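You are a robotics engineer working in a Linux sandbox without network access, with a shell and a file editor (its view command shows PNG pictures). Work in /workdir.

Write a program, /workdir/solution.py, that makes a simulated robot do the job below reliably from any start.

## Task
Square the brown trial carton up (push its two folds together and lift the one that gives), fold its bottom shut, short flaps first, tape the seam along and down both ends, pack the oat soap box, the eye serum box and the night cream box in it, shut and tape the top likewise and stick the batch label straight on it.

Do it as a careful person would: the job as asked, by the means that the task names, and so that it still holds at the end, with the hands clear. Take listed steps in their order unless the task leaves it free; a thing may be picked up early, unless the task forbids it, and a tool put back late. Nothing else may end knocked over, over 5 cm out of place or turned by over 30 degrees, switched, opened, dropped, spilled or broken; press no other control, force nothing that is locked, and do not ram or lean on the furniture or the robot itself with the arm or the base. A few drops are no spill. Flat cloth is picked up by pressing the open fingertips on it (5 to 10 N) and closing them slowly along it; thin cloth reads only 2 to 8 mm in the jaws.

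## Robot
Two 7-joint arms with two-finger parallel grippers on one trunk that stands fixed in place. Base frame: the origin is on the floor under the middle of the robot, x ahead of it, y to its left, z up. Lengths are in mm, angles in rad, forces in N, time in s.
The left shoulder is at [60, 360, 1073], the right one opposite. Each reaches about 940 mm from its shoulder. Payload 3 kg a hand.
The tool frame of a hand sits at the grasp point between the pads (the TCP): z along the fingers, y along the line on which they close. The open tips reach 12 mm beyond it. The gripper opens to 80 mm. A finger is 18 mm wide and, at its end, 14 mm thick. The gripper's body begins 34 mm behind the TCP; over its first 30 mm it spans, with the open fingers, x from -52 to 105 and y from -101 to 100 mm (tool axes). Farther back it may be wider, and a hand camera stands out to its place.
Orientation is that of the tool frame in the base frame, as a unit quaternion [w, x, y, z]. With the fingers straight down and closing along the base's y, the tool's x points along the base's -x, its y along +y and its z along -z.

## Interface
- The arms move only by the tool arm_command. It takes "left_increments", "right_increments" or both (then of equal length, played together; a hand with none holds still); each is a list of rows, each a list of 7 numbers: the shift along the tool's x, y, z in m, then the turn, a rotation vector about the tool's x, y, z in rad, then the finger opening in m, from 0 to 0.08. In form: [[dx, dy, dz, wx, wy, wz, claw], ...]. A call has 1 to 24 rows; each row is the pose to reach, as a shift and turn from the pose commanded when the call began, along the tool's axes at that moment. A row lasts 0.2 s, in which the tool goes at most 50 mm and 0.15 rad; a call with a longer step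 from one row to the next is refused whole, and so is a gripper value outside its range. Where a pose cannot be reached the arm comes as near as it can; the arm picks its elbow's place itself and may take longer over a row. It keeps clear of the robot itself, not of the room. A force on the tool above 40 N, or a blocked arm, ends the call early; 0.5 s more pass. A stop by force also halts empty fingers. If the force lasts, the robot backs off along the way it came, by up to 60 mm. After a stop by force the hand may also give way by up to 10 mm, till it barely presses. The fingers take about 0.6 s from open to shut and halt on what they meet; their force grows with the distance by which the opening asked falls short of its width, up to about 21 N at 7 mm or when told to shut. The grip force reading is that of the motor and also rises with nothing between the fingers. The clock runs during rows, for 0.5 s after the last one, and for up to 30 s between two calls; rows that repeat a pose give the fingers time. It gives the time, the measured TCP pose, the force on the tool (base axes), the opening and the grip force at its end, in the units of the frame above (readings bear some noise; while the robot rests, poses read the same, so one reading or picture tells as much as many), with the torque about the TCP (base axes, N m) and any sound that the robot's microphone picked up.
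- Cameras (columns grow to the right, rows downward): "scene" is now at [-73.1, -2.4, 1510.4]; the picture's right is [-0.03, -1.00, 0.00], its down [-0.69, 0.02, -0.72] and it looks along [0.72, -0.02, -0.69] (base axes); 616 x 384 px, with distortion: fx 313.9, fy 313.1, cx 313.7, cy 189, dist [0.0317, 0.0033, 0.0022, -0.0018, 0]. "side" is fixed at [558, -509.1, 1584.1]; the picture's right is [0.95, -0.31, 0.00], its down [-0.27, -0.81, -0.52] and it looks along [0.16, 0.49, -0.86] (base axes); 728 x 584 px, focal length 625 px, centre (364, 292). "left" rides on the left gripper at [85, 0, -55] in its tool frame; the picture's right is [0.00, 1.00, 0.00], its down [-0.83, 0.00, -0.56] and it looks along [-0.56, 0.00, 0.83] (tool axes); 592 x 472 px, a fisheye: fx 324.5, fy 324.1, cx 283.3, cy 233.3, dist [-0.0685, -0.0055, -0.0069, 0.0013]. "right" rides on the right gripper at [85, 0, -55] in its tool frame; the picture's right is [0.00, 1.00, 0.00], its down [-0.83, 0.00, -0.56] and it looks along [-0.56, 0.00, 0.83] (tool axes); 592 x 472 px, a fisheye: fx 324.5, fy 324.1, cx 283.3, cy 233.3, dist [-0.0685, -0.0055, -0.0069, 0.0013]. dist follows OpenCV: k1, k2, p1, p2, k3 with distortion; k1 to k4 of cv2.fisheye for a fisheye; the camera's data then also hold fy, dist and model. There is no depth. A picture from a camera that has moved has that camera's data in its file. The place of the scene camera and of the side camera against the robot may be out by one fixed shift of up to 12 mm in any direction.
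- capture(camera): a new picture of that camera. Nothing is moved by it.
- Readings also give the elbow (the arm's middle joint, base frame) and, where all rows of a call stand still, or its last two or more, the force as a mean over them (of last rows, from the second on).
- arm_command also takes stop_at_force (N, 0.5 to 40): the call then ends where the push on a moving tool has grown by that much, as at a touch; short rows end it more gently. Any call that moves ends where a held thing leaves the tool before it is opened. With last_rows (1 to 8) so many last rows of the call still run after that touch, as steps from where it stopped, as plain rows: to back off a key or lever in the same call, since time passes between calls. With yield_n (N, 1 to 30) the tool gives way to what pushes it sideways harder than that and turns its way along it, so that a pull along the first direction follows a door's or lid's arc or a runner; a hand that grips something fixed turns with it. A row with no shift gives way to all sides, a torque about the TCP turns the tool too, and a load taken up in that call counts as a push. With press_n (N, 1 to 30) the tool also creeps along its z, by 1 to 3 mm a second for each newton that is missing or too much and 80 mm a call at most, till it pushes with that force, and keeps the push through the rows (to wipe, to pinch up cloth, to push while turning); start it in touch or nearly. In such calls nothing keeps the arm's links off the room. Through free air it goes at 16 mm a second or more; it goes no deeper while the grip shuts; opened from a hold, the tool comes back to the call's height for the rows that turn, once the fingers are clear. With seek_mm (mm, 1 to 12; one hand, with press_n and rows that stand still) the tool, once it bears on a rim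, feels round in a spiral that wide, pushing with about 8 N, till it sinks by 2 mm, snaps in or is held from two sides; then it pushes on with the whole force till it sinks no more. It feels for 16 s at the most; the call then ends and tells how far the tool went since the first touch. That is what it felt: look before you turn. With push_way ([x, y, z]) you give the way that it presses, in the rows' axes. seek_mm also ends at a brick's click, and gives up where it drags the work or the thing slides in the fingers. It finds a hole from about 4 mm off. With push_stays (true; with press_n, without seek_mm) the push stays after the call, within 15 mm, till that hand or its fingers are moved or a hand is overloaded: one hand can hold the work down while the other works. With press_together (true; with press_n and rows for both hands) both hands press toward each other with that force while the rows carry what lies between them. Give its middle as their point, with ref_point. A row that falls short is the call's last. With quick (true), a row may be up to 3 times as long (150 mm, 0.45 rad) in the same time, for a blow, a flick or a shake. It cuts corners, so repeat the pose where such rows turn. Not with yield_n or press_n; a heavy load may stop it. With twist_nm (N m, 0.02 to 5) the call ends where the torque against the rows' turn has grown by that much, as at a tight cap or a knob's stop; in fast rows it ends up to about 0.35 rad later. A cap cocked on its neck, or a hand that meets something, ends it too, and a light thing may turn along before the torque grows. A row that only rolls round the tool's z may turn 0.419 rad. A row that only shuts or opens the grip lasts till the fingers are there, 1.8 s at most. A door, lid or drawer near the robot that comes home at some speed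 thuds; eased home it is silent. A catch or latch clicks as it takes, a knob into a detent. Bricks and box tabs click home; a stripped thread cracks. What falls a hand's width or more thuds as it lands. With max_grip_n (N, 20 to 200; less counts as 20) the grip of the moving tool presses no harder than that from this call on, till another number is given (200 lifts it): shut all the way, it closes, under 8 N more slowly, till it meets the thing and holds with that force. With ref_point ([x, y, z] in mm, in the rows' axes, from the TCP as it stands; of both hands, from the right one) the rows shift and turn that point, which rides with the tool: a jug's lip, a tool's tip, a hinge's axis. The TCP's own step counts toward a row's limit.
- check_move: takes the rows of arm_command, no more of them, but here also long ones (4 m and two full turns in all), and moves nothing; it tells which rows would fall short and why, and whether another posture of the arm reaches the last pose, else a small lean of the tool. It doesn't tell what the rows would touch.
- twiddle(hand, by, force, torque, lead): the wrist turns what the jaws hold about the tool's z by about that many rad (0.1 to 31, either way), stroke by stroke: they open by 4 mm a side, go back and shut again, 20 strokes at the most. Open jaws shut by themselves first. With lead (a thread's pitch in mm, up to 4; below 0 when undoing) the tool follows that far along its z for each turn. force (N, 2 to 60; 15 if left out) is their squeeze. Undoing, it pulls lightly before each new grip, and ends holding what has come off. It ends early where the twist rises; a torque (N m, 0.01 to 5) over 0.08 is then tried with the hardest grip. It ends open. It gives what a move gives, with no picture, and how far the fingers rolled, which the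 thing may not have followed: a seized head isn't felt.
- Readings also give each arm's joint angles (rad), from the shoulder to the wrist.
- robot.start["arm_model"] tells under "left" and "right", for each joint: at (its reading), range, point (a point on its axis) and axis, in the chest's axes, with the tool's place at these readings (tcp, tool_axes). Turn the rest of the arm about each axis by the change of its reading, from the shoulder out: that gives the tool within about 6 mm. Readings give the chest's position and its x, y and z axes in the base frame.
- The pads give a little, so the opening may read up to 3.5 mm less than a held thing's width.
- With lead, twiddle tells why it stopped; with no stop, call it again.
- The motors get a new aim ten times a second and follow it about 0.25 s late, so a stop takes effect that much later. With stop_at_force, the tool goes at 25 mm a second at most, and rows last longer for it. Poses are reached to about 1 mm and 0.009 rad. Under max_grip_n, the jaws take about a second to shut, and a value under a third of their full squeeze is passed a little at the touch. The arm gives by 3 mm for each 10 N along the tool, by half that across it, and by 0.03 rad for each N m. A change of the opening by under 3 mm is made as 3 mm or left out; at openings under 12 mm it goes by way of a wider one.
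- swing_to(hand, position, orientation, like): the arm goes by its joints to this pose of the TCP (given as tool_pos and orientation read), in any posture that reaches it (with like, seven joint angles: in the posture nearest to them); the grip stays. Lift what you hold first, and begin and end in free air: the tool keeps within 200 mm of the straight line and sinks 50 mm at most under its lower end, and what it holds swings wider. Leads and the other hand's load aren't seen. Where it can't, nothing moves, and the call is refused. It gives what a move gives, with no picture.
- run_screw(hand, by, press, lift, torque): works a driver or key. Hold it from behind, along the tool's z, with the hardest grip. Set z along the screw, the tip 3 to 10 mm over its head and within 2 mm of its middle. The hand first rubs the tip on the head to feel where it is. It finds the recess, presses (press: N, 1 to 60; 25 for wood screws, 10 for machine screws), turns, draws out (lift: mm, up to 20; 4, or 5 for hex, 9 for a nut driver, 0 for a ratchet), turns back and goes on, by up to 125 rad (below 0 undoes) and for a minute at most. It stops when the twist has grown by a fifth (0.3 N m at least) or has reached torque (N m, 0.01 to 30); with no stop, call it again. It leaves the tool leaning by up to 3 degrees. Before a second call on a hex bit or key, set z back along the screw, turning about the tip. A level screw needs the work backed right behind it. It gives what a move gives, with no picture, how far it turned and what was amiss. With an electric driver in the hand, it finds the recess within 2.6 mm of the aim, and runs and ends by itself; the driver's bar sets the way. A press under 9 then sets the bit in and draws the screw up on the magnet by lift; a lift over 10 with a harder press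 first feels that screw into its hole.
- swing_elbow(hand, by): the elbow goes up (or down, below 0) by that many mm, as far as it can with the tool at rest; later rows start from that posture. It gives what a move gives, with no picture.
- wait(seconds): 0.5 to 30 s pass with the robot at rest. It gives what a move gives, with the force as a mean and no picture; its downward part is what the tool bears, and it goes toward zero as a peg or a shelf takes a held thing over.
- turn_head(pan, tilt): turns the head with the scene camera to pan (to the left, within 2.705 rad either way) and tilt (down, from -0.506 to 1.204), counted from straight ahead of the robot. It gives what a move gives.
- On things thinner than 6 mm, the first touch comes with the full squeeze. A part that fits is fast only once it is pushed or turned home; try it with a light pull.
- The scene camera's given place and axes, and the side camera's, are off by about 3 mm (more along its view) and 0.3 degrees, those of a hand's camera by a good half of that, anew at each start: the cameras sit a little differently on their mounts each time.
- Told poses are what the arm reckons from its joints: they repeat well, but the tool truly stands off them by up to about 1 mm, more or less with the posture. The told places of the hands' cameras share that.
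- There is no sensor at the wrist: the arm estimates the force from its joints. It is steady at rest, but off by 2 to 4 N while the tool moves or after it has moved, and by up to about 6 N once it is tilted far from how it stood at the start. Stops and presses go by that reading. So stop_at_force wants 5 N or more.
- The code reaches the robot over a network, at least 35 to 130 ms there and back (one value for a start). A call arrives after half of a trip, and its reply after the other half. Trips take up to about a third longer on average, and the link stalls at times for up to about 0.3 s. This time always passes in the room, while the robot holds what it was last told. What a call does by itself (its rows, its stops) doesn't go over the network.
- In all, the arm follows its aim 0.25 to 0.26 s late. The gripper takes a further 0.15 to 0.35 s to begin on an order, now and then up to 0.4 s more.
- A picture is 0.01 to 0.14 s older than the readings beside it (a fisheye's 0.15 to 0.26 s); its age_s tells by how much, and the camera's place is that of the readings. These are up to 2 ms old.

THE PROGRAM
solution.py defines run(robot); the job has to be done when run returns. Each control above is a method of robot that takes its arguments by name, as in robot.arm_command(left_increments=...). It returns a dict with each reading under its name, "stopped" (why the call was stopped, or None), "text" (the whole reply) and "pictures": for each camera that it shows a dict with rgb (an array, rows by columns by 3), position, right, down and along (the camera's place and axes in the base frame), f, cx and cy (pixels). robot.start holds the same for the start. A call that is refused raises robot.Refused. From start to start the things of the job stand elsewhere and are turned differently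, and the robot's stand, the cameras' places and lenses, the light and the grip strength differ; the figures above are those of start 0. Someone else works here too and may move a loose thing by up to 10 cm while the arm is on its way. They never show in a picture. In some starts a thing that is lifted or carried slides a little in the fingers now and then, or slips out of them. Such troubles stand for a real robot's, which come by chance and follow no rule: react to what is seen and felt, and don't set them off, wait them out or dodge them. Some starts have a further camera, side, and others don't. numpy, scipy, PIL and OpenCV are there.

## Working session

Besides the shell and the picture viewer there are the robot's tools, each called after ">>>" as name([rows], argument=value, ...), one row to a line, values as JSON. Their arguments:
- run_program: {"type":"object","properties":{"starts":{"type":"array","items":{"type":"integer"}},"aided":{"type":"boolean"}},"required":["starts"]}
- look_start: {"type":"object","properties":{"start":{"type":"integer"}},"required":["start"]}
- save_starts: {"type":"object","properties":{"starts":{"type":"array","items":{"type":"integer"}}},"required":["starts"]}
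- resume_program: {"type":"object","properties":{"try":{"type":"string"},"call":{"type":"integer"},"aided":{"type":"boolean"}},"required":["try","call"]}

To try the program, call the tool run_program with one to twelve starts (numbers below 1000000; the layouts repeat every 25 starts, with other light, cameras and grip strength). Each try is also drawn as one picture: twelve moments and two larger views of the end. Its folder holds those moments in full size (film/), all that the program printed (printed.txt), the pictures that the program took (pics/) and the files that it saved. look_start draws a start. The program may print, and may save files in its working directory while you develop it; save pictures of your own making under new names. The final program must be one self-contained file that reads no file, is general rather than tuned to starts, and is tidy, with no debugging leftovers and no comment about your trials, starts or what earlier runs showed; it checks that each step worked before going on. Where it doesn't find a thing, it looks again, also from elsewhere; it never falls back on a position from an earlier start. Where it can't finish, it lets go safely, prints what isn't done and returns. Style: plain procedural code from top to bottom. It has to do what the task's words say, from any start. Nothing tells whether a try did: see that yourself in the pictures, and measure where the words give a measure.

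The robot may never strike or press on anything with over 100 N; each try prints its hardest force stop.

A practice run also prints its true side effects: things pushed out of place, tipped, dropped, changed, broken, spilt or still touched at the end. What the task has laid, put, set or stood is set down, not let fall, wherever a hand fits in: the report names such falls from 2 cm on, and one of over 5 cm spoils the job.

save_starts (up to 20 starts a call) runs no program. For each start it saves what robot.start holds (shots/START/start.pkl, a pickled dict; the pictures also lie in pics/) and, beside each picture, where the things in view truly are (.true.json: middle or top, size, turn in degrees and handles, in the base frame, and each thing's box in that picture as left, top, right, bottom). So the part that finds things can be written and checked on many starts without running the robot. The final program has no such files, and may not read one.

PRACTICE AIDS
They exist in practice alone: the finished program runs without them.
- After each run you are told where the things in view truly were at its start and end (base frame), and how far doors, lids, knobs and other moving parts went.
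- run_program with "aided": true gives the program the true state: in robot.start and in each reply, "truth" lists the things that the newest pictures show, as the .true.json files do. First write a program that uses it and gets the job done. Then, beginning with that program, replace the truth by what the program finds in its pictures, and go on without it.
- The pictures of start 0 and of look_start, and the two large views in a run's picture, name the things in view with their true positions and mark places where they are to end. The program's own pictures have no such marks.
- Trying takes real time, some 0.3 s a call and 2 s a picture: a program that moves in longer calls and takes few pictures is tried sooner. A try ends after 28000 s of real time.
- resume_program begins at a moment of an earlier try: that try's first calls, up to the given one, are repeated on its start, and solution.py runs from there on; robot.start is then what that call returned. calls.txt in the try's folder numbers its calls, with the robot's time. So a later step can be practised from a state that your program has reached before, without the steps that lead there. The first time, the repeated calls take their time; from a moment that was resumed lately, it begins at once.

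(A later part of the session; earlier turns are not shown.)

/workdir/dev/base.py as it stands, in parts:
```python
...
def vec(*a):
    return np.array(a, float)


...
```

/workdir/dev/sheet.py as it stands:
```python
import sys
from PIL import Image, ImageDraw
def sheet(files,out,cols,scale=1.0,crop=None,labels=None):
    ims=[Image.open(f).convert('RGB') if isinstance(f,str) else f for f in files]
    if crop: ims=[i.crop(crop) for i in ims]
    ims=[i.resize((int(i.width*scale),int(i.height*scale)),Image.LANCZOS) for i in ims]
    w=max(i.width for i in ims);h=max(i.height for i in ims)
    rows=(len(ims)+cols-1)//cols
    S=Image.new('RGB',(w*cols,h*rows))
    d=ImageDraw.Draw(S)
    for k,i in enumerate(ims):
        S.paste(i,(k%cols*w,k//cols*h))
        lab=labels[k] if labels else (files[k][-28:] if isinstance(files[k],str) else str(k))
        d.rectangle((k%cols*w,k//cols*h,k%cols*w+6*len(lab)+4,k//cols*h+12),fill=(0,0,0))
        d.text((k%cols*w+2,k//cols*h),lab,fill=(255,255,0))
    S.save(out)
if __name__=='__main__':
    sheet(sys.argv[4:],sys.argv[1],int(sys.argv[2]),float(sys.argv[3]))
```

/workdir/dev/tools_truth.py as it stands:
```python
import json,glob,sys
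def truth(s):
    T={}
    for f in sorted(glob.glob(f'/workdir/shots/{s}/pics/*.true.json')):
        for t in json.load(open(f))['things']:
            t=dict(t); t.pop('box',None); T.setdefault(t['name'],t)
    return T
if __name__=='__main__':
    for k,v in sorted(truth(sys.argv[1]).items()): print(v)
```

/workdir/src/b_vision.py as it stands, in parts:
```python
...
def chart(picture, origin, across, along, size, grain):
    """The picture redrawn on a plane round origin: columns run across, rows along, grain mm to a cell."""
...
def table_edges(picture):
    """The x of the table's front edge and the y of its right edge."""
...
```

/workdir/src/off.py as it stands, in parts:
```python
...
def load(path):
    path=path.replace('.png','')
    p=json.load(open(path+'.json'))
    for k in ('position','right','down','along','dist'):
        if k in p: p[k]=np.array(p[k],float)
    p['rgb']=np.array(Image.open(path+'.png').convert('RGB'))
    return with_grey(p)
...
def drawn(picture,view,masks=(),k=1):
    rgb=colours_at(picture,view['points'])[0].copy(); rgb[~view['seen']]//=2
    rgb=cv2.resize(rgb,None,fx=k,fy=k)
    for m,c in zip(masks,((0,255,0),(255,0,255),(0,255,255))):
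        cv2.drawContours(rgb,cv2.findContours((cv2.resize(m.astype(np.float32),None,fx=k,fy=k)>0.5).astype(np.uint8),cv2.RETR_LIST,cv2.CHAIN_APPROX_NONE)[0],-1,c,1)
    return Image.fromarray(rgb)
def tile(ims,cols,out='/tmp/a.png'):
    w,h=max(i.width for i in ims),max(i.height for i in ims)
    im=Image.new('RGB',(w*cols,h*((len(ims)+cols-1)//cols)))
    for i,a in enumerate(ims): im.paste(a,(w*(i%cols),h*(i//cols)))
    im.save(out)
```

```bash
cd /workdir; for r in 012 013 014 020 021 022 026 027; do echo "=== $r"; ls runs/${r}_*/ | tr '\n' ' '; done; echo; cat runs/040_start0/solution.py 2>/dev/null | tail -5; ls shots/0; cat shots/0/pics/*scene.true.json | head -80
```

```text
=== 012
calls.txt film film.png pics printed.txt solution.py === 013
calls.txt film film.png pics printed.txt solution.py === 014
calls.txt film film.png pics printed.txt solution.py === 020
calls.txt film film.png pics printed.txt solution.py === 021
calls.txt film film.png pics printed.txt solution.py === 022
calls.txt film film.png pics printed.txt solution.py === 026
calls.txt film film.png pics printed.txt solution.py === 027
calls.txt film film.png pics printed.txt solution.py 
    grip("left", 0); see("shut")
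    for d in ([-3, 0, 8], [-3, 0, 15], [-5, 0, 25], [-5, 0, 30], [0, 0, 60]):
        shift("left", d, step=4); see("up")
    capture("side")
SAVED = 'gASVmQ0AAAAAAABdlChHP/MzMzMzMzN9lCiMA2FpbZR9lCiMBGxlZnSUjBZudW1weS5fY29yZS5tdWx0aWFycmF5lIwMX3JlY29uc3RydWN0lJOUjAVudW1weZSMB25kYXJyYXmUk5RLAIWUQwFilIeUUpQoSwFLA4WUaAiMBWR0eXBllJOUjAJmOJSJiIeUUpQoSwOMATyUTk5OSv////9K/////0sAdJRiiUMYAAAAAACAgUAAAAAAALBzQAAAAAAAQI9AlHSUYmgHaApLAIWUaAyHlFKUKEsBSwNLA4aUaBSJQ0gAAAAAAADwvwAAAAAAAAAAAAAAAAAAAAAAAAAAAAAAAAAAAAAAAPA/AAAAAAAAAAAAAAAAAAAAAAAAAAAAAAAAAAAAAAAA8L+UdJRihpSMBXJpZ2h0lGgHaApLAIWUaAyHlFKUKEsBSwOFlGgUiUMYZmZmZmY+fkBmZmZmZmZtwDMzMzMzX49AlHSUYmgHaApLAIWUaAyHlFKUKEsBSwNLA4aUaBSJQ0gwXkLO+//vvwAAAAAAAAAAff0QwExiYL8AAAAAAAAAAAAAAAAAAPA/AAAAAAAAAAB9/RDATGJgPwAAAAAAAAAAMF5Czvv/77+UdJRihpR1jARjbGF3lH2UKGgER0BUAAAAAAAAaCBHQFQAAAAAAAB1dYaUR0AFmZmZmZmafZQoaAJ9lChoBGgHaApLAIWUaAyHlFKUKEsBSwOFlGgUiUMYLl90FLRMg0AAAAAAALBzQDVWUfdgSItAlHSUYmgHaApLAIWUaAyHlFKUKEsBSwNLA4aUaBSJQ0glDKN7UobuvwAAAAAAAAAAixndMmk10z8AAAAAAAAAAAAAAAAAAPA/AAAAAAAAAACLGd0yaTXTvwAAAAAAAAAAJQyje1KG7r+UdJRihpRoIGgHaApLAIWUaAyHlFKUKEsBSwOFlGgUiUMYZmZmZmY+fkBmZmZmZmZtwDMzMzMzX49AlHSUYmgHaApLAIWUaAyHlFKUKEsBSwNLA4aUaBSJQ0gwXkLO+//vvwAAAAAAAAAAff0QwExiYL8AAAAAAAAAAAAAAAAAAPA/AAAAAAAAAAB9/RDATGJgPwAAAAAAAAAAMF5Czvv/77+UdJRihpR1aC59lChoBEdAVAAAAAAAAGggR0BUAAAAAAAAdXWGlEdAFTMzMzMzM32UKGgCfZQoaARoB2gKSwCFlGgMh5RSlChLAUsDhZRoFIlDGAAAAAAAgIFAAAAAAACwc0AAAAAAAECPQJR0lGJoB2gKSwCFlGgMh5RSlChLAUsDSwOGlGgUiUNIAQAAAAAA8L8AAAAAAAAAAC5qUIdTanw8AAAAAAAAAAAAAAAAAADwPwAAAAAAAAAALmpQh1NqfDwAAAAAAAAAAAEAAAAAAPC/lHSUYoaUaCBoB2gKSwCFlGgMh5RSlChLAUsDhZRoFIlDGGZmZmZmPn5AZmZmZmZmbcAzMzMzM1+PQJR0lGJoB2gKSwCFlGgMh5RSlChLAUsDSwOGlGgUiUNIMF5Czvv/778AAAAAAAAAAH39EMBMYmC/AAAAAAAAAAAAAAAAAADwPwAAAAAAAAAAff0QwExiYD8AAAAAAAAAADBeQs77/++/lHSUYoaUdWgufZQoaARHQFQAAAAAAABoIEdAVAAAAAAAAHV1hpRHQCDMzMzMzM19lChoAn2UKGgEaAdoCksAhZRoDIeUUpQoSwFLA4WUaBSJQxgAAAAAAMCCQAAAAAAAwGJAAAAAAABAj0CUdJRiaAdoCksAhZRoDIeUUpQoSwFLA0sDhpRoFIlDSAEAAAAAAMC8AQAAAAAA8L8talCHU2p8PAAAAAAAAPC/AAAAAAAAwDwsalCHU2p8PCpqUIdTany8MmpQh1NqfDwBAAAAAADwv5R0lGKGlGggaAdoCksAhZRoDIeUUpQoSwFLA4WUaBSJQxhmZmZmZj5+QGZmZmZmZm3AMzMzMzNfj0CUdJRiaAdoCksAhZRoDIeUUpQoSwFLA0sDhpRoFIlDSDBeQs77/++/AAAAAAAAAAB9/RDATGJgvwAAAAAAAAAAAAAAAAAA8D8AAAAAAAAAAH39EMBMYmA/AAAAAAAAAAAwXkLO+//vv5R0lGKGlHVoLn2UKGgER0BUAAAAAAAAaCBHQFQAAAAAAAB1dYaUR0AkAAAAAAAAfZQoaAJ9lChoBGgHaApLAIWUaAyHlFKUKEsBSwOFlGgUiUMYz5qDZ6UxhECc6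lj5771sQC4xgjVZfYtAlHSUYmgHaApLAIWUaAyHlFKUKEsBSwNLA4aUaBSJQ0gkQr4yBz3Bv1IbFDpelu+/BNdnaBImtj+bUOUYa5Pqv/CpgjM2fcQ/wbV6MK4S4T/22j5DxkvhvxQuMf0dE6Q85GXSiErs6r+UdJRihpRoIGgHaApLAIWUaAyHlFKUKEsBSwOFlGgUiUMYZmZmZmY+fkBmZmZmZmZtwDMzMzMzX49AlHSUYmgHaApLAIWUaAyHlFKUKEsBSwNLA4aUaBSJQ0gwXkLO+//vvwAAAAAAAAAAff0QwExiYL8AAAAAAAAAAAAAAAAAAPA/AAAAAAAAAAB9/RDATGJgPwAAAAAAAAAAMF5Czvv/77+UdJRihpR1aC59lChoBEdAVAAAAAAAAGggR0BUAAAAAAAAdXWGlEdAKZmZmZmZmn2UKGgCfZQoaARoB2gKSwCFlGgMh5RSlChLAUsDhZRoFIlDGAAAAAAAwIJAAAAAAADAYkAAAAAAAECPQJR0lGJoB2gKSwCFlGgMh5RSlChLAUsDSwOGlGgUiUNIcLfJuvFqsbwBAAAAAADwv0CkA5YRY3K8AAAAAAAA8L8Kd+AlenOwPCDSmYpzg5u85ARRN0XHmDyxbCOlvOqCPAEAAAAAAPC/lHSUYoaUaCBoB2gKSwCFlGgMh5RSlChLAUsDhZRoFIlDGGZmZmZmPn5AZmZmZmZmbcAzMzMzM1+PQJR0lGJoB2gKSwCFlGgMh5RSlChLAUsDSwOGlGgUiUNIMF5Czvv/778AAAAAAAAAAH39EMBMYmC/AAAAAAAAAAAAAAAAAADwPwAAAAAAAAAAff0QwExiYD8AAAAAAAAAADBeQs77/++/lHSUYoaUdWgufZQoaARHQFQAAAAAAABoIEdAVAAAAAAAAHV1hpRHQDAAAAAAAAB9lChoAn2UKGgEaAdoCksAhZRoDIeUUpQoSwFLA4WUaBSJQxgAAAAAAEB/QAAAAAAAsHNAAAAAAABAj0CUdJRiaAdoCksAhZRoDIeUUpQoSwFLA0sDhpRoFIlDSAEAAAAAAPC/JJFsihwqrbxoAEDOXANRPOwRP7QLGa+8AAAAAAAA8D8QamYBIWNuvB1qZgEhY248OABAzlwDUbwBAAAAAADwv5R0lGKGlGggaAdoCksAhZRoDIeUUpQoSwFLA4WUaBSJQxhmZmZmZj5+QGZmZmZmZm3AMzMzMzNfj0CUdJRiaAdoCksAhZRoDIeUUpQoSwFLA0sDhpRoFIlDSDBeQs77/++/AAAAAAAAAAB9/RDATGJgvwAAAAAAAAAAAAAAAAAA8D8AAAAAAAAAAH39EMBMYmA/AAAAAAAAAAAwXkLO+//vv5R0lGKGlHVoLn2UKGgER0BUAAAAAAAAaCBHQFQAAAAAAAB1dYaUR0A15mZmZmZmfZQoaAJ9lChoBGgHaApLAIWUaAyHlFKUKEsBSwOFlGgUiUMYAAAAAABAgEAAAAAAALBzQAAAAAAAIIxAlHSUYmgHaApLAIWUaAyHlFKUKEsBSwNLA4aUaBSJQ0gkkWyKHCqtPHdJfPi8WuK/SocVWX426j8AAAAAAADwvzcGFaZEsrm8WOQtmfCbSDwCADlzDUS0PEqHFVl+Nuq/d0l8+Lxa4r+UdJRihpRoIGgHaApLAIWUaAyHlFKUKEsBSwOFlGgUiUMYZmZmZmY+fkBmZmZmZmZtwDMzMzMzX49AlHSUYmgHaApLAIWUaAyHlFKUKEsBSwNLA4aUaBSJQ0gwXkLO+//vvwAAAAAAAAAAff0QwExiYL8AAAAAAAAAAAAAAAAAAPA/AAAAAAAAAAB9/RDATGJgPwAAAAAAAAAAMF5Czvv/77+UdJRihpR1aC59lChoBEdAVAAAAAAAAGggR0BUAAAAAAAAdXWGlEdAOBmZmZmZmn2UKGgCfZQoaARoB2gKSwCFlGgMh5RSlChLAUsDhZRoFIlDGAAAAAAAcIJAAAAAAACwc0AAAAAAAPCJQJR0lGJoB2gKSwCFlGgMh5RSlChLAUsDSwOGlGgUiUNIFPe8SFYKojx6SXz4vFriv0iHFVl+Nuo/AAAAAAAA8L9ox7HAol2wvJxf62YXfTC8xvSJuiyKqTxIhxVZfjbqv3pJfPi8WuK/lHSUYoaUaCBoB2gKSwCFlGgMh5RSlChLAUsDhZRoFIlDGGZmZmZmPn5AZmZmZmZmbcAzMzMzM1+PQJR0lGJoB2gKSwCFlGgMh5RSlChLAUsDSwOGlGgUiUNIMF5Czvv/778AAAAAAAAAAH39EMBMYmC/AAAAAAAAAAAAAAAAAADwPwAAAAAAAAAAff0QwExiYD8AAAAAAAAAADBeQs77/++/lHSUYoaUdWgufZQoaARLKGggR0BUAAAAAAAAd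XWGlGUu'
pics
start.pkl
{"time_s": 0.0, "things": [{"name": "brown trial carton", "centre": [735.0, 105.0, 732.0], "size": [220.0, 101.0, 4.0], "yaw": -90.0, "tilt": 0, "foot_top_z": [730.0, 733.0]}, {"name": "oat soap box", "centre": [609.0, -346.0, 745.0], "size": [80.0, 52.0, 30.0], "yaw": 164.0, "tilt": 0, "foot_top_z": [730.0, 760.0], "box": [406, 199, 426, 224]}, {"name": "brown trial carton inside", "top": [690.0, 105.0, 808.0], "size": [208.0, 138.0], "yaw": -90.0}, {"name": "eye serum box", "centre": [826.0, -206.0, 747.0], "size": [100.0, 34.0, 34.0], "yaw": -142.0, "tilt": 0, "foot_top_z": [730.0, 764.0], "box": [351, 158, 377, 181]}, {"name": "night cream box", "centre": [751.0, -374.0, 750.0], "size": [52.0, 52.0, 40.0], "yaw": -60.0, "tilt": 0, "foot_top_z": [730.0, 770.0], "box": [402, 172, 421, 191]}, {"name": "batch label", "centre": [675.0, 315.0, 805.0], "size": [76.0, 114.0, 0.0], "yaw": -90.0, "tilt": 0, "foot_top_z": [804.0, 806.0], "box": [199, 176, 229, 201]}, {"name": "label feeder", "centre": [701.0, 315.0, 767.0], "size": [120.0, 118.0, 75.0], "yaw": -90.0, "tilt": 0, "foot_top_z": [730.0, 805.0], "box": [195, 171, 240, 209]}, {"name": "brown trial carton left bottom flap", "centre": [650.0, 140.0, 738.0], "handles": [[620.0, 116.0, 739.0]], "moves": "turns", "axis": [0.0, -1.0, 0.03], "pivot": [688.0, 140.0, 738.0], "now": 0.0, "shut_open": [90.0, 0.0], "box": [247, 197, 291, 216]}, {"name": "brown trial carton left wall", "centre": [735.0, 140.0, 738.0], "moves": "turns", "axis": [-1.0, 0.0, 0.0], "pivot": [735.0, 65.0, 739.0], "now": 2.0, "shut_open": [90.0, 0.0], "box": [248, 179, 293, 199]}, {"name": "brown trial carton front bottom flap", "centre": [646.0, 105.0, 732.0], "handles": [[616.0, 141.0, 732.0]], "moves": "turns", "axis": [0.0,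 1.0, 0.0], "pivot": [684.0, 105.0, 732.0], "now": 0.0, "shut_open": [90.0, 0.0], "box": [247, 199, 312, 218]}, {"name": "blue tape gun", "centre": [764.0, 469.0, 759.0], "size": [307.0, 125.0, 58.0], "yaw": 10.0, "tilt": 0, "foot_top_z": [730.0, 788.0], "handles": [[675.0, 436.0, 759.0]], "box": [159, 152, 201, 215]}, {"name": "brown trial carton left top flap", "centre": [820.0, 140.0, 738.0], "handles": [[850.0, 140.0, 738.0]], "moves": "turns", "axis": [0.0, 1.0, -0.03], "pivot": [782.0, 140.0, 738.0], "now": 0.0, "shut_open": [90.0, 0.0], "box": [253, 166, 292, 181]}, {"name": "brown trial carton right bottom flap", "centre": [650.0, -80.0, 734.0], "handles": [[620.0, -56.0, 734.0]], "moves": "turns", "axis": [0.0, 1.0, -0.03], "pivot": [688.0, -80.0, 734.0], "now": -0.0, "shut_open": [90.0, 0.0]}, {"name": "brown trial carton back bottom flap", "centre": [646.0, -45.0, 741.0], "handles": [[616.0, -80.0, 741.0]], "moves": "turns", "axis": [0.0, -1.0, 0.0], "pivot": [684.0, -45.0, 741.0], "now": 0.0, "shut_open": [90.0, 0.0], "box": [292, 197, 357, 215]}, {"name": "brown trial carton front top flap", "centre": [824.0, 105.0, 732.0], "handles": [[854.0, 105.0, 732.0]], "moves": "turns", "axis": [0.0, -1.0, 0.0], "pivot": [786.0, 105.0, 732.0], "now": 0.0, "shut_open": [90.0, 0.0]}, {"name": "brown trial carton right wall", "centre": [735.0, -80.0, 734.0], "moves": "turns", "axis": [-1.0, 0.0, 0.0], "pivot": [735.0, -5.0, 733.0], "now": 2.0, "shut_open": [90.0, 0.0]}]}
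```

View /workdir/start0/pics/000_side.png

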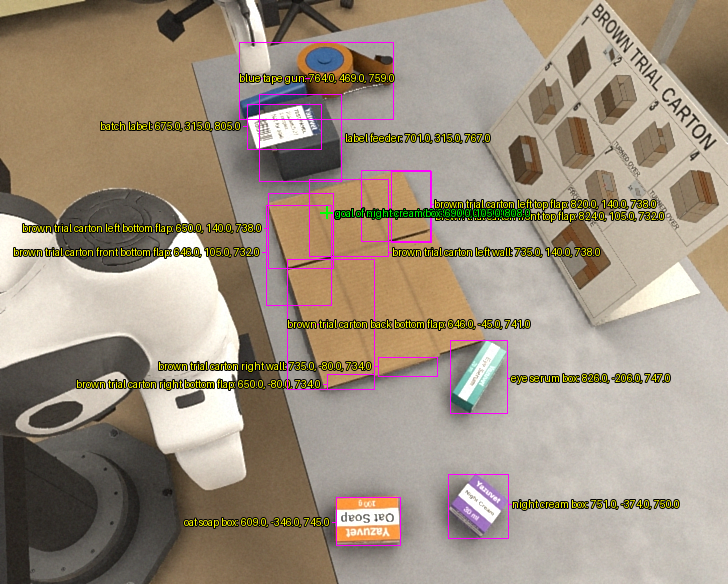

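```bash
cd /workdir/runs; for r in 012 014 015 020 021 022; do echo "=== $r"; awk '/^def run\(/{p=1} p' ${r}_*/solution.py | grep -v '^SAVED'; done
```

```text
=== 012
def run(robot):
    begin(robot)
    tmove_box("night cream box", (700, -500))
    tmove_box("eye serum box", (790, -450), 90)
    move("left", [735, 100, 900], down(0), claw=80)
    descend("left", 754)
    shift("left", [-50, -140, 0], step=10, press_n=8); sync("left"); show("drag", ["left"])
    shift("left", [0, 0, 120]); capture("side"); ang()
    c, yaw = carton()
    x, y = c[:2]
    RL = lean(-90, 15, 180)
    RR = lean(90, 15, 0)
    move("left", [x, y + 130, 900], down(0), claw=0)
    move("left", [x, y + 130, 900], RL)
    descend("left", 744); show("table", ["left"])
    shift("left", [0, 0, 1.5]); shift("left", [0, -8, 0], step=5); show("stop", ["left"])
    move("right", [x-50, y - 260 - 25, 900], down(0), claw=0)
    move("right", [x, y - 260 - 25, 900], RR)
    descend("right", 744); show("table", ["right"])
    shift("right", [0, 0, 1.5])
    shift("right", [0, 45, 0], stop_at_force=6); show("touch"); capture("side"); ang()
    p0 = S["aim"]["right"][0]
    for a in (5, 10, 20, 30):
        p = S["aim"]["right"][0].copy(); p[2] = p0[2] + 150 * np.sin(np.radians(a))
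        move("right", p, step=2, press_n=6, push_way=push_way("right", [0,1,0])); sync("right"); show(f"a{a}"); capture("side"); ang()
=== 014
def run(robot):
    begin(robot)
    capture("side"); c, yaw = carton()
    x, y = c[:2]
    RL = lean(-90, 0, 180)
    RR = lean(90, 0, 0)
    move("left", [x, y + 130, 900], down(0), claw=0)
    move("left", [x, y + 130, 900], RL)
    descend("left", 744); show("table", ["left"])
    shift("left", [0, 0, 0.5]); shift("left", [0, -8, 0], step=5); show("stop", ["left"])
    move("right", [x-50, y - 260 - 25, 900], down(0), claw=0)
    move("right", [x, y - 260 - 25, 900], RR)
    descend("right", 744); show("table", ["right"])
    shift("right", [0, 0, 1.5])
    shift("right", [0, 45, 0], stop_at_force=6); show("touch"); capture("side"); ang()
    for n, dz in ((8, 3), (12, 0), (16, 0), (20, 0), (25, 0), (30, 0)):
        p = S["aim"]["right"][0] + [0, 0, dz]
        follow({"right": [(p, S["aim"]["right"][1])] * 6}, step=2, press_n=n, push_way=push_way("right", [0,1,0])); sync("right"); show(f"n{n}"); capture("side"); ang()
        if tru()["brown trial carton left wall"]["now"] > 4: break
    for k in range(4):
        p = S["aim"]["right"][0] + [0, 0, 12]
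        move("right", p, step=2, press_n=n, push_way=push_way("right", [0,1,0])); sync("right"); show(f"up"); capture("side"); ang()
=== 015
def run(robot):
    begin(robot)
    S["claw"].update(left=0, right=0)
    for k in range(3):
        p = S["aim"]["right"][0] + [0, 5, 14]
        move("right", p, step=3, press_n=12, push_way=push_way("right", [0,1,0])); sync("right"); show(f"up"); capture("side"); ang()
    sync("left")
    shift("right", [0, -60, 0], step=5); capture("side"); ang("released"); pause(3); show(); capture("side"); ang("3s")
    shift("right", [0, -30, 60]); shift("left", [0, 30, 0]); shift("left", [0, 0, 150]); pause(5); capture("side"); ang(); capture("scene")
=== 020
def run(robot):
    begin(robot)
    S["claw"].update(left=0, right=0)
    yL = 92; x = 686
    def poses(th):
        t = min(48, max(0, (th - 41) * 1.1)); a = np.radians(th)
        R = lean(-90, t, 180)
        h = 18 * np.sin(np.radians(t)) + 1.5
        tip = vec(x, yL - 2 - (h / np.tan(a) if t else 0), 730 + h)
        L = (tip - R @ vec(-9, 0, 12), R)
        Rr = (vec(x, yL - 223 - 150 * np.cos(a) - 9 + 3, 732 + 150 * np.sin(a) + 8 - 15 * min(1, (th - 41) / 49)), lean(90, 0, 0))
        return L, Rr
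    for a, b in ((41, 60), (60, 80), (80, 97)):
        P = [poses(t) for t in np.linspace(a, b, 8)]
        follow({"left": [p[0] for p in P], "right": [p[1] for p in P]}, step=10); show(b); capture("side"); ang()
    capture("scene")
    shift("right", [0, -90, 0], step=10); capture("side"); ang("released"); show()
=== 021
def run(robot):
    begin(robot)
    S["claw"].update(left=0, right=0)
    shift("right", [0, -70, 0], step=10); capture("side"); ang("released"); show()
    shift("left", [0, 40, 10], step=10);  capture("side"); ang("released"); show()
    pause(10); capture("side"); ang("10s")
    follow({"left": [(vec(640, 200, 900), down(0))], "right": [(vec(640, -330, 900), down(0))]}); capture("scene"); capture("side"); ang()
=== 022
def run(robot):
    begin(robot)
    S["claw"].update(left=0, right=0)
    yL = 89; x = 690
    def pose(th):
        a = np.radians(th)
        return (vec(x, yL - 223 - 150 * np.cos(a) - 9, 732 + 150 * np.sin(a) - 6), lean(90, 0, 0))
    move("left", [520, 100, 900], lean(0, 50, 180)); move("left", [530, -30, 775]); move("left", [582, -30, 765], step=15)
    move("left", [582, -30, 735], stop_at_force=6); shift("left", [0, 0, -3]); show("hold", ["left"])
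    move("right", pose(40)[0] + [0, -20, 60], lean(90, 0, 0)); move("right", pose(49)[0] + [0, -30, 0])
    at = 45
    for th, wait in ((90, 0), (90, 20), (117, 0), (117, 20), (140, 0), (140, 20)):
        follow({"right": [pose(t) for t in np.linspace(at, th, 12)]}, step=15); pause(0.5); show(th, ["right"]); capture("side"); ang()
        if wait: pause(wait); show(th, ["right"])
        follow({"right": [pose(t) for t in np.linspace(th, at, 12)]}, step=15); capture("side"); ang("released")
    show()
```

```bash
cd /workdir/runs; for r in 014 021 022; do echo "=== $r"; cut -c1-170 ${r}_*/printed.txt | head -70; done
```

```text
=== 014
[table] 50.2 l [685.3 102.5 742.5] e[0. 0. 0.] F[-0.2  0.9  1.1] g0.0 STOP stopped in row 1 (left hand): the force on the tool changed by as much as w
[stop] 51.9 l [685.9  95.1 742.7] e[ 0.6  0.6 -0.3] F[-0.7  0.9  0.5] g0.0
[table] 62.1 r [ 685.5 -312.2  742.4] e[0. 0. 0.] F[-0.8 -0.9  0.7] g0.0 STOP stopped in row 1 (right hand): the force on the tool changed by as much as 
[touch] 64.7 l [686.6  97.3 743. ] e[1.3 2.8 0. ] F[-0.4  2.1  0.4] g0.0 STOP stopped in row 2 (right hand): the force on the tool changed by as much as 
[touch] 64.7 r [ 685.3 -291.8  743.8] e[0. 0. 0.] F[-0.5 -1.4 -3. ] g0.0 STOP stopped in row 2 (right hand): the force on the tool changed by as much as 
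     bb=0 bt=0 bw=178 fb=0 ft=0 lb=0 lt=0 lw=2 rb=-0 | inside [642.0, -25.0, 809.0] y-86 tNone
[n8] 66.8 l [686.8 100.6 743. ] e[1.5 6.1 0. ] F[0.5 6.9 0.8] g0.0
[n8] 66.8 r [ 685.7 -287.8  745.9] e[0. 0. 0.] F[-0.4 -6.5 -1.8] g0.0
     bb=0 bt=0 bw=178 fb=0 ft=0 lb=0 lt=0 lw=2 rb=-0 | inside [642.0, -21.0, 809.0] y-86 tNone
[n12] 68.7 l [687.4 102.8 742.9] e[ 2.1  8.3 -0.1] F[-0.1 11.   1.3] g0.0
[n12] 68.7 r [ 685.6 -285.   746.1] e[0. 0. 0.] F[  0.1 -10.1  -2. ] g0.0
     bb=0 bt=0 bw=178 fb=0 ft=0 lb=0 lt=0 lw=2 rb=-0 | inside [642.0, -18.0, 809.0] y-87 tNone
[n16] 70.5 l [687.3 105.1 742.6] e[ 2.  10.6 -0.4] F[-0.4 13.8  1.9] g0.0
[n16] 70.5 r [ 685.9 -281.8  746.5] e[0. 0. 0.] F[  0.  -16.2  -1.7] g0.0
     bb=0 bt=0 bw=178 fb=0 ft=0 lb=0 lt=0 lw=2 rb=-0 | inside [652.0, -14.0, 809.0] y-89 tNone
[n20] 72.4 l [687.8 106.3 742.4] e[ 2.5 11.8 -0.6] F[-0.3 16.1  2.4] g0.0
[n20] 72.4 r [ 685.8 -280.7  746.3] e[0. 0. 0.] F[  0.9 -19.4  -2.3] g0.0
     bb=0 bt=0 bw=178 fb=0 ft=0 lb=0 lt=0 lw=2 rb=-0 | inside [653.0, -12.0, 809.0] y-89 tNone
[n25] 74.2 l [688.3 108.5 742.6] e[ 3.  14.  -0.4] F[-0.4 20.1  2.5] g0.0
[n25] 74.2 r [ 685.8 -277.9  746.5] e[0. 0. 0.] F[  0.4 -23.4  -0.2] g0.0
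     bb=0 bt=0 bw=178 fb=0 ft=0 lb=0 lt=0 lw=2 rb=-0 | inside [655.0, -10.0, 808.0] y-90 tNone
[n30] 76.1 l [688.9 111.7 742.6] e[ 3.6 17.2 -0.4] F[-0.4 25.4  3.5] g0.0
[n30] 76.1 r [ 686.3 -274.9  746.5] e[0. 0. 0.] F[ -0.4 -28.8  -1.4] g0.0
     bb=0 bt=0 bw=178 fb=0 ft=0 lb=0 lt=0 lw=2 rb=-0 | inside [656.0, -7.0, 808.0] y-90 tNone
[up] 78.0 l [689.  112.2 742.7] e[ 3.7 17.7 -0.3] F[-0.4 26.3  3.8] g0.0
[up] 78.0 r [ 686.5 -273.4  758.7] e[0. 0. 0.] F[  1.4 -29.1   1. ] g0.0
     bb=0 bt=0 bw=173 fb=0 ft=0 lb=0 lt=0 lw=7 rb=-0 | inside [656.0, -6.0, 808.0] y-90 tNone
[up] 79.8 l [689.  112.3 742.7] e[ 3.7 17.8 -0.3] F[-0.2 26.4  3.6] g0.0
[up] 79.8 r [ 686.2 -271.6  771.6] e[0. 0. 0.] F[  0.2 -28.5   1.7] g0.0
     bb=0 bt=0 bw=168 fb=0 ft=0 lb=0 lt=0 lw=12 rb=-0 | inside [656.0, -7.0, 808.0] y-90 tNone
[up] 81.7 l [688.9 112.5 742.6] e[ 3.6 18.  -0.4] F[-0.4 26.9  3.6] g0.0
[up] 81.7 r [ 686.3 -268.5  784.4] e[0. 0. 0.] F[ -0.3 -27.2   3.8] g0.0
     bb=0 bt=0 bw=163 fb=0 ft=0 lb=0 lt=0 lw=17 rb=-0 | inside [656.0, -7.0, 808.0] y-90 tNone
[up] 83.6 l [688.8 112.2 742.6] e[ 3.5 17.7 -0.4] F[-0.7 26.6  3.7] g0.0
[up] 83.6 r [ 686.6 -264.1  797.8] e[0. 0. 0.] F[ -0.2 -28.8   7.8] g0.0
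     bb=0 bt=0 bw=157 fb=0 ft=0 lb=0 lt=0 lw=23 rb=-0 | inside [656.0, -7.0, 809.0] y-90 tNone
=== 021
    released bb=0 bt=0 bw=129 fb=0 ft=0 lb=0 lt=0 lw=51 rb=-0 | C [704.0, -25.0, 744.0] y-90 t6 | inside [659.0, -33.0, 820.0] y-90 tNone
[] 100.6 l [687.9 100.2 760.3] e[0.  0.  0.1] F[-5.4 -6.3 26.5] g0.0
[] 100.6 r [ 685.  -275.4  872.8] e[ 0.4  1.1 -0.6] F[-1.6 -2.5 -1.1] g0.0
    released bb=0 bt=0 bw=131 fb=-0 ft=0 lb=0 lt=0 lw=49 rb=-0 | C [703.0, -23.0, 732.0] y-90 t0 | inside [658.0, -23.0, 809.0] y-90 tNone
[] 102.3 l [685.8 129.8 763.5] e[ -2.1 -10.4  -6.7] F[  0.5 -26.6  18.6] g0.0
[] 102.3 r [ 685.2 -275.8  872.6] e[ 0.6  0.7 -0.8] F[-1.5 -1.6 -1.2] g0.0
    10s bb=0 bt=0 bw=131 fb=-0 ft=0 lb=0 lt=0 lw=49 rb=-0 | C [703.0, -23.0, 732.0] y-90 t0 | inside [658.0, -23.0, 809.0] y-90 tNone
     bb=0 bt=0 bw=131 fb=-0 lb=0 lt=0 lw=49 rb=-0 rw=49 | C [703.0, -23.0, 732.0] y-90 t0 | inside [658.0, -23.0, 809.0] y-90 tNone
=== 022
[hold] 125.8 l [580.8 -30.5 748.8] e[-1.2 -0.6  3. ] F[-1.  -0.1  6.4] g0.0
[90] 135.8 r [ 690.3 -144.2  876.8] e[ 0.3 -1.2  0.8] F[ 0.4 -1.6  0.5] g0.0
     bb=0 bt=0 bw=89 fb=-0 ft=0 lb=0 lw=91 rb=-0 rt=-0 rw=91 | C [703.0, -23.0, 732.0] y-90 t0 | inside [658.0, -23.0, 808.0] y-90 tNone
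    released bb=0 bt=0 bw=126 fb=-0 ft=0 lb=0 lw=54 rb=-0 rt=-0 rw=54 | C [703.0, -23.0, 732.0] y-90 t0 | inside [658.0, -23.0, 808.0] y-90 tNone
[90] 143.0 r [ 690.  -143.8  877.5] e[ 0.  -0.8  1.5] F[-0.7 -0.6 -0.9] g0.0
     bb=0 bt=0 bw=89 fb=-0 ft=0 lb=0 lw=91 rb=-0 rt=-0 rw=91 | C [703.0, -23.0, 732.0] y-90 t0 | inside [658.0, -23.0, 808.0] y-90 tNone
[90] 163.7 r [ 690.  -143.8  877.4] e[ 0.  -0.8  1.4] F[-0.8 -0.6 -0.9] g0.0
    released bb=0 bt=0 bw=126 fb=-0 ft=0 lb=0 lw=54 rb=-0 rt=-0 rw=54 | C [703.0, -23.0, 732.0] y-90 t0 | inside [658.0, -23.0, 808.0] y-90 tNone
[117] 173.0 r [690.  -76.2 860.9] e[ 0.  -1.3  1.2] F[-1.8 -1.   1.5] g0.0
     bb=0 bt=0 bw=59 fb=-0 ft=0 lb=0 lw=121 rb=-0 rt=-0 rw=121 | C [703.0, -23.0, 732.0] y-90 t0 | inside [658.0, -23.0, 808.0] y-90 tNone
    released bb=0 bt=0 bw=116 fb=-0 ft=0 lb=0 lw=64 rb=-0 rt=-0 rw=64 | C [703.0, -23.0, 732.0] y-90 t0 | inside [658.0, -23.0, 808.0] y-90 tNone
[117] 185.3 r [689.6 -75.6 860.6] e[-0.4 -0.7  0.9] F[-0.5 -3.9  0. ] g0.0
     bb=0 bt=0 bw=58 fb=-0 ft=0 lb=0 lw=122 rb=-0 rt=-0 rw=122 | C [703.0, -23.0, 732.0] y-90 t0 | inside [658.0, -23.0, 808.0] y-90 tNone
[117] 206.0 r [689.6 -75.6 860.6] e[-0.4 -0.7  0.9] F[-0.5 -3.7 -0.1] g0.0
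    released bb=0 bt=0 bw=107 fb=-0 ft=0 lb=0 lw=73 rb=-0 rt=-0 rw=73 | C [703.0, -23.0, 732.0] y-90 t0 | inside [658.0, -23.0, 808.0] y-90 tNone
[140] 217.5 r [695.1 -32.1 841.9] e[ 5.1 -4.  19.5] F[ -2.2 -15.8  30.6] g0.0
     bb=0 bt=0 bw=45 fb=-0 ft=0 lb=0 lw=135 rb=-0 rt=-0 rw=135 | C [707.0, -4.0, 732.0] y-86 t0 | inside [663.0, -7.0, 808.0] y-86 tNone
    released bb=0 bw=93 fb=-0 ft=0 lb=0 lt=0 lw=87 rb=-0 rt=-0 rw=87 | C [707.0, -4.0, 732.0] y-86 t0 | inside [663.0, -7.0, 808.0] y-86 tNone
[140] 229.1 r [693.1 -31.5 834.8] e[ 3.1 -3.4 12.4] F[ -3.7 -10.7  19.8] g0.0
     bb=0 bt=0 bw=45 fb=-0 ft=0 lb=0 lw=135 rb=-0 rt=-0 rw=135 | C [710.0, 5.0, 732.0] y-85 t0 | inside [665.0, 0.0, 808.0] y-85 tNone
[140] 249.7 r [693.3 -30.6 834.9] e[ 3.3 -2.5 12.5] F[-2.1 -8.7 19. ] g0.0
    released bb=0 bt=0 bw=87 fb=-0 ft=0 lb=0 lw=93 rb=-0 rt=-0 rw=93 | C [710.0, 6.0, 732.0] y-84 t0 | inside [666.0, 1.0, 809.0] y-84 tNone
[] 254.9 l [581.9 -29.1 748.2] e[-0.1  0.8  2.4] F[-1.6  2.   6.3] g0.0
[] 254.9 r [ 689.9 -249.6  833.1] e[-0.1 -0.5  1. ] F[-0.1 -1.5  0.5] g0.0
```

```bash
cd /workdir/runs; for r in 026 027 030 032; do echo "=== $r"; awk '/^def run\(/{p=1} p' ${r}_*/solution.py | grep -v '^SAVED'; done; cut -c1-150 015_*/printed.txt | head -20;  cut -c1-150 020_*/printed.txt | head -20
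```

```text
=== 026
def run(robot):
    begin(robot)
    S["claw"].update(left=50, right=50)
    c, u = vec(709, 8.5, 809), unit([-22, 222, 0])
    off = np.cross(u, UP) * -20 + [0, 0, 40]
    m = c + off
    both([clasp(m + [0, 0, 10], u, -35, 135), clasp(m, u, -35, 135)], step=20); show("by")
    both([clasp(m, u, -35, 109.5)], step=5); show("squeeze")
    goal = vec(700 + 40, 0, 730 + 125.5 + 20)
    path = [clasp(m + [0, 0, 20], u, -35, 109.5)]
    for t in np.linspace(0, 1, 10)[1:]:
        p = m + (goal - m) * t; p[2] += 20 + 55 * np.sin(np.pi * t)
        path.append(clasp(p, unit(u + (vec(0, 1, 0) - u) * t), -35 + 90 * t, 109.5))
    both(path, step=12, turn=0.08); show("turned"); capture("side"); ang(); print(joints("left"), joints("right"))
    both([clasp(goal, vec(0, 1, 0), 55, 109.5)], step=6); show("down"); capture("side"); ang()
    both([clasp(goal, vec(0, 1, 0), 55, 140)], step=8); both([clasp(goal + [0, 0, 100], vec(0, 1, 0), 0, 200)]); print(tube()); ang()
=== 027
def run(robot):
    begin(robot)
    S["claw"].update(left=40, right=0)
    follow({"left": [(vec(620, 200, 1050), down(-60))], "right": [(vec(680, -250, 1050), down(90))]})
    move("left", [623, 1, 1030], down(-90)); move("left", [623, 1, 975], step=15); grip("left", 0); show("grip", ["left"])
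    C = vec(710, 0, 0); s = rotz(45) @ vec(1, 0, 0); m = np.cross(UP, s); H = 907.5
    move("left", C + m * 77 + [0, 0, 975.5], down(-135), step=10, turn=0.08); grip("left", 40); shift("left", [0, 0, 60]); print(tube()); ang()
    S["claw"].update(left=0, right=0)
    both([pair(C, m, 100, H + 110, 25, -8)]); both([pair(C, m, 60, H + 100, 25, -8)]); show("in"); print(joints("left"), joints("right"))
    both([pair(C, m, 60, H + 55, 25, -8)], step=15)
    both([pair(C, m, 66 + 55 * np.sin(b), H + 2 + 55 * np.cos(b), 25, -8) for b in np.radians(np.linspace(0, 80, 9))], step=10); show("spread"); capture("side"); ang(); pause(2)
    both([pair(C, m, 110, H + 110, 25, -8)]); capture("side"); ang("rel"); capture("scene")
=== 030
def run(robot):
    begin(robot)
    S["claw"].update(left=0, right=0)
    c, s = tube(); C = c * [1, 1, 0]; m = np.cross(UP, s); H = 907.5; h = 903.5
    for r in (80, 86, 92, 97):
        both([pair(C, s, 62, h + 40, -8, 8)]); both([pair(C, s, 62, h - 15, -8, 8), pair(C, s, 68, h - 32, -8, 8), pair(C, s, r, h - 32, -8, 8)], step=8); pause(2); show(r); capture("side"); ang()
        both([pair(C, s, 64, h - 25, -8, 8), pair(C, s, 64, h + 40, -8, 8)], step=15); capture("side"); ang("rel")
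=== 032
def run(robot):
    begin(robot)
    S["claw"].update(left=0, right=0)
    c, s = tube(); C = c * [1, 1, 0]; m = np.cross(UP, s); H = 907.5; h = 903.5
    at = lambda a, b, z: C + s * a + m * b + UP * z
    mid = unit(s + m)
    both([pair(C, s, 70, H + 100, -8, 8), pair(C, mid, 130, H + 100, 0, 0), pair(C, m, 150, H + 90, -10, -10)])
    both([pair(C, m, 152, H + 32, -10, -10)], step=15); show("out")
    both([pair(C, m, 100, H + 45, 0, 0), pair(C, m, 58, H + 42, 10, 10)], step=10); show("in"); capture("side"); ang()
    both([pair(C, m, 48, H + 25, 12, 12), pair(C, m, 46, H + 1, 12, 12)], step=8); show("down"); capture("side"); ang(); pause(3)
    both([pair(C, m, 50, H + 70, 12, 12), pair(C, m, 100, H + 130, 10, -5)]); capture("side"); ang("rel")
    move("left", [650, 420, 1080], down(0))
    c, s = tube(); C = c * [1, 1, 0]; m = np.cross(UP, s)
    hold = lambda z: tip(at(-80, 0, H + z), facing(-s, 0))
    follow({"right": [hold(130), hold(60)]}, claws={"right": 70})
    follow({"right": [hold(0)]}, step=8); show("hold", ["right"]); capture("side"); ang()
    g, yaw = gunpose(); print(g, yaw)
    u, v = rotz(yaw) @ vec(1, 0, 0), rotz(yaw) @ vec(0, 1, 0)
    p = g - 47 * u - 18 * v
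    move("left", [p[0], p[1], 950], down(yaw), claw=50); move("left", [p[0], p[1], 775], step=15); grip("left", 0)
    shift("left", v * 40, step=6); grip("left", 40); move("left", [*(p + v * 40)[:2], 742.6], step=5); grip("left", 0); show("gun", ["left"])
    shift("left", [0, 0, 200], step=20); gunpose(); tru("gun"); show()
[up] 85.1 l [687.5 104.7 742.7] e[-1.2 -7.4  0.3] F[-0.3 14.6  1.7] g0.0
[up] 85.1 r [ 686.5 -266.8  810.4] e[0. 0. 0.] F[  0.2 -12.5   3.8] g0.0
     bb=0 bw=152 fb=0 ft=0 lb=0 lt=0 lw=28 rb=-0 rt=-0 rw=28 | C [700.0, -15.0, 732.0] y-90 t0 | inside [655.0, -15.0, 809.0] y-90 tNone
[up] 86.8 l [687.2 102.9 742.7] e[-1.5 -9.2  0.3] F[-0.3 11.7  1.5] g0.0
[up] 86.8 r [ 685.8 -260.8  824.5] e[0. 0. 0.] F[-1.7 -9.7  4.4] g0.0
     bb=0 bw=145 fb=0 ft=0 lb=0 lt=0 lw=35 rb=-0 rt=-0 rw=35 | C [699.0, -17.0, 732.0] y-90 t0 | inside [655.0, -18.0, 809.0] y-90 tNone
[up] 88.5 l [687.  101.1 742.8] e[ -1.7 -11.    0.4] F[-0.4  8.1  1.5] g0.0
[up] 88.5 r [ 685.9 -252.7  837.8] e[0. 0. 0.] F[ 0.4 -6.8  2.2] g0.0
     bb=0 bw=139 fb=0 ft=0 lb=0 lt=0 lw=41 rb=-0 rt=-0 rw=41 | C [699.0, -19.0, 732.0] y-89 t0 | inside [655.0, -20.0, 809.0] y-89 tNone
    released bb=0 bw=171 fb=0 ft=0 lb=0 lt=0 lw=9 rb=-0 rt=-0 rw=9 | C [698.0, -23.0, 732.0] y-90 t0 | inside [654.0, -24.0, 809.0] y-90 tNone
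[] 95.2 l [686.3  97.4 743. ] e[-0.7 -3.7  0.2] F[0.2 1.7 0.9] g0.0
[] 95.2 r [ 685.4 -309.6  836.4] e[-0.5  3.1 -1.4] F[-0.5  0.8  0. ] g0.0
    3s bb=0 bw=171 fb=0 ft=0 lb=0 lt=0 lw=9 rb=-0 rt=-0 rw=9 | C [698.0, -23.0, 732.0] y-90 t0 | inside [654.0, -24.0, 809.0] y-90 tNone
     bb=0 bw=171 fb=0 lb=0 lt=0 lw=9 rb=-0 rt=-0 rw=9 | C [698.0, -23.0, 732.0] y-90 t0 | inside [654.0, -24.0, 809.0] y-90 tNone
[60] 90.8 l [685.7  94.6 746.4] e[-0.3 -3.5  0.5] F[-1.1  0.7 -1.7] g0.0
[60] 90.8 r [ 685.2 -209.4  863.2] e[-0.8  2.6 -0.9] F[-0.5 -3.6  1.1] g0.0
     bb=0 bt=0 bw=111 fb=0 ft=0 lb=0 lt=0 lw=69 rb=-0 | C [698.0, -28.0, 736.0] y-89 t2 | inside [654.0, -31.0, 813.0] y-89 tNone
[80] 93.0 l [686.7  98.7 754.6] e[ 0.7 -3.6  8.2] F[-3.7 -1.5 13.8] g0.0
[80] 93.0 r [ 684.7 -159.9  875. ] e[-1.3  3.1 -0.8] F[ 1.7 -2.2  1.8] g0.0
     bb=0 bt=0 bw=90 fb=0 ft=0 lb=0 lt=0 lw=90 rb=-0 | C [699.0, -26.0, 742.0] y-90 t5 | inside [655.0, -33.0, 819.0] y-90 tNone
[97] 95.3 l [688.  100.5 761. ] e[ 2.  -6.3 14.8] F[-5.3 -6.8 27.4] g0.0
[97] 95.3 r [ 684.1 -117.2  873.7] e[-1.9  1.5 -0.2] F[ 0.9 -4.5 -0.6] g0.0
     bb=0 bt=0 bw=63 fb=0 ft=0 lb=0 lt=0 lw=117 rb=-0 rt=-0 | C [705.0, -38.0, 748.0] y-90 t9 | inside [661.0, -50.0, 824.0] y-90 tNone
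    released bb=0 bt=0 bw=108 fb=0 ft=0 lb=0 lt=0 lw=72 rb=-0 rw=72 | C [704.0, -24.0, 744.0] y-90 t6
[] 97.8 l [688.  100.4 760.5] e[ 2.  -6.4 14.3] F[-5.1 -6.1 25.9] g0.0
[] 97.8 r [ 684.4 -206.2  873.2] e[-1.6  2.5 -0.7] F[ 0.  -1.9 -1.7] g0.0
```

```bash
cd /workdir; python3 - <<'E'
import sys; sys.path.insert(0,'dev')
from tools_truth import truth
for s in range(25):
    T=truth(s)
    f=lambda n:(f"{T[n]['centre'][0]:.0f},{T[n]['centre'][1]:.0f},{T[n]['yaw']:.0f}" if n in T else '-').ljust(15)
    ins=T.get('brown trial carton inside')
    print(str(s).ljust(3),'C',f('brown trial carton'),'so',f('oat soap box'),'se',f('eye serum box'),'cr',f('night cream box'),'fe',f('label feeder'),'gun',f('blue tape gun'))
E
cat runs/022_start2/calls.txt | tail -3; ls runs/022_start2/film
```

```text
0   C 735,105,-90     so 609,-346,164    se 826,-206,-142   cr 751,-374,-60    fe 701,315,-90     gun 764,469,10     
1   C -               so 753,-102,145    se 587,-91,-91     cr 623,-198,135    fe 677,451,-82     gun -              
2   C 735,105,-90     so 617,-418,-3     se 833,-316,118    cr 730,-294,59     fe 701,315,-90     gun -              
3   C -               so 664,-316,43     se 795,-206,50     cr 770,-316,-54    fe 751,350,-87     gun -              
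4   C 704,299,-104    so 752,-198,66     se 802,-38,96      cr 671,-24,63      fe 722,503,-94     gun -              
5   C 682,85,-76      so 796,-223,121    se 793,-347,-157   cr 609,-287,179    fe 704,302,-94     gun 764,469,10     
6   C 649,132,-83     so 705,-218,170    se 660,-355,44     cr 872,-130,46     fe 736,343,-87     gun -              
7   C 714,208,-89     so 626,-235,-31    se 840,-171,-99    cr 629,-118,-146   fe 739,451,-94     gun -              
8   C -               so 692,-361,23     se 720,-165,89     cr 816,-144,92     fe 701,365,-90     gun -              
9   C 682,62,-86      so 732,-362,148    se 864,-295,161    cr 681,-264,-44    fe 745,303,-101    gun 814,469,10     
10  C 735,255,-90     so 820,-60,-92     se 759,-195,-42    cr 643,-265,-14    fe 701,465,-90     gun 764,619,10     
11  C 735,305,-90     so 692,-212,38     se 817,-70,119     cr 639,-77,87      fe 701,515,-90     gun 764,669,10     
12  C -               so 674,-72,146     se 587,-73,-93     cr 644,-243,-134   fe 783,456,-93     gun -              
13  C 765,289,-98     so 745,-102,95     se 662,-113,-67    cr 671,-235,131    fe 772,505,-80     gun -              
14  C 699,92,-84      so 766,-399,-45    se 888,-244,36     cr 671,-263,-152   fe 739,310,-93     gun -              
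15  C -               so 674,-360,79     se 793,-276,153    cr 590,-219,-57    fe 701,315,-90     gun 764,469,10     
16  C 735,155,-90     so 608,-355,178    se 777,-164,-48    cr 655,-265,-57    fe 701,365,-90     gun 764,519,10     
17  C -               so 672,-334,-108   se 762,-128,15     cr 761,-213,150    fe 711,403,-96     gun -              
18  C 735,255,-90     so 668,-141,93     se 698,-275,-57    cr 583,-252,109    fe 701,465,-90     gun -              
19  C 727,301,-80     so 643,-246,-155   se 791,-22,-38     cr 616,-84,-18     fe 705,500,-89     gun 764,669,10     
20  C 655,301,-81     so 682,-10,-157    se 864,-2,-134     cr 713,-260,-39    fe 678,508,-88     gun -              
21  C 735,105,-90     so 614,-282,171    se 643,-421,178    cr 766,-235,35     fe 701,315,-90     gun -              
22  C 715,129,-94     so 690,-330,-150   se 912,-115,-17    cr 750,-194,-76    fe 785,351,-81     gun -              
23  C 710,165,-80     so 726,-355,-102   se 716,-160,171    cr 784,-244,94     fe 664,361,-89     gun 764,519,10     
24  C 713,156,-98     so 733,-326,-107   se 913,-180,-142   cr 626,-127,-83    fe 690,398,-101    gun -              
118 249.7 s wait
119 254.9 s arm_command
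120 255.0 s capture
00_98s.png
01_113s.png
02_120s.png
03_129s.png
04_139s.png
05_164s.png
06_184s.png
07_206s.png
08_217s.png
09_229s.png
10_250s.png
11_255s.png
```

```bash
cd /workdir; python3 - <<'E'
exec(open('/workdir/src/off.py').read())
ims=[]
for s in (22,24,20,6,11,4):
    p=load(glob.glob(f'/workdir/shots/{s}/pics/*scene.png')[0])
    v=chart(p, vec(830,50,TABLE), X, Y, (330,700), 2.0)
    im=drawn(p,v).transpose(Image.ROTATE_90).transpose(Image.FLIP_LEFT_RIGHT)
    d=ImageDraw.Draw(im)
    for y in range(-600,701,100):
        c=(750-y)/2; d.line((c,0,c,8),fill='red'); d.text((c-10,10),str(y),fill='red')
    for x in range(600,1101,100):
        r=(1160-x)/2; d.line((0,r,8,r),fill='red'); d.text((10,r-5),str(x),fill='red')
    d.text((300,300),f'{s} {table_edges(p)}',fill='yellow')
    ims.append(im)
tile(ims,2)
E
```

```text
(no output)
```

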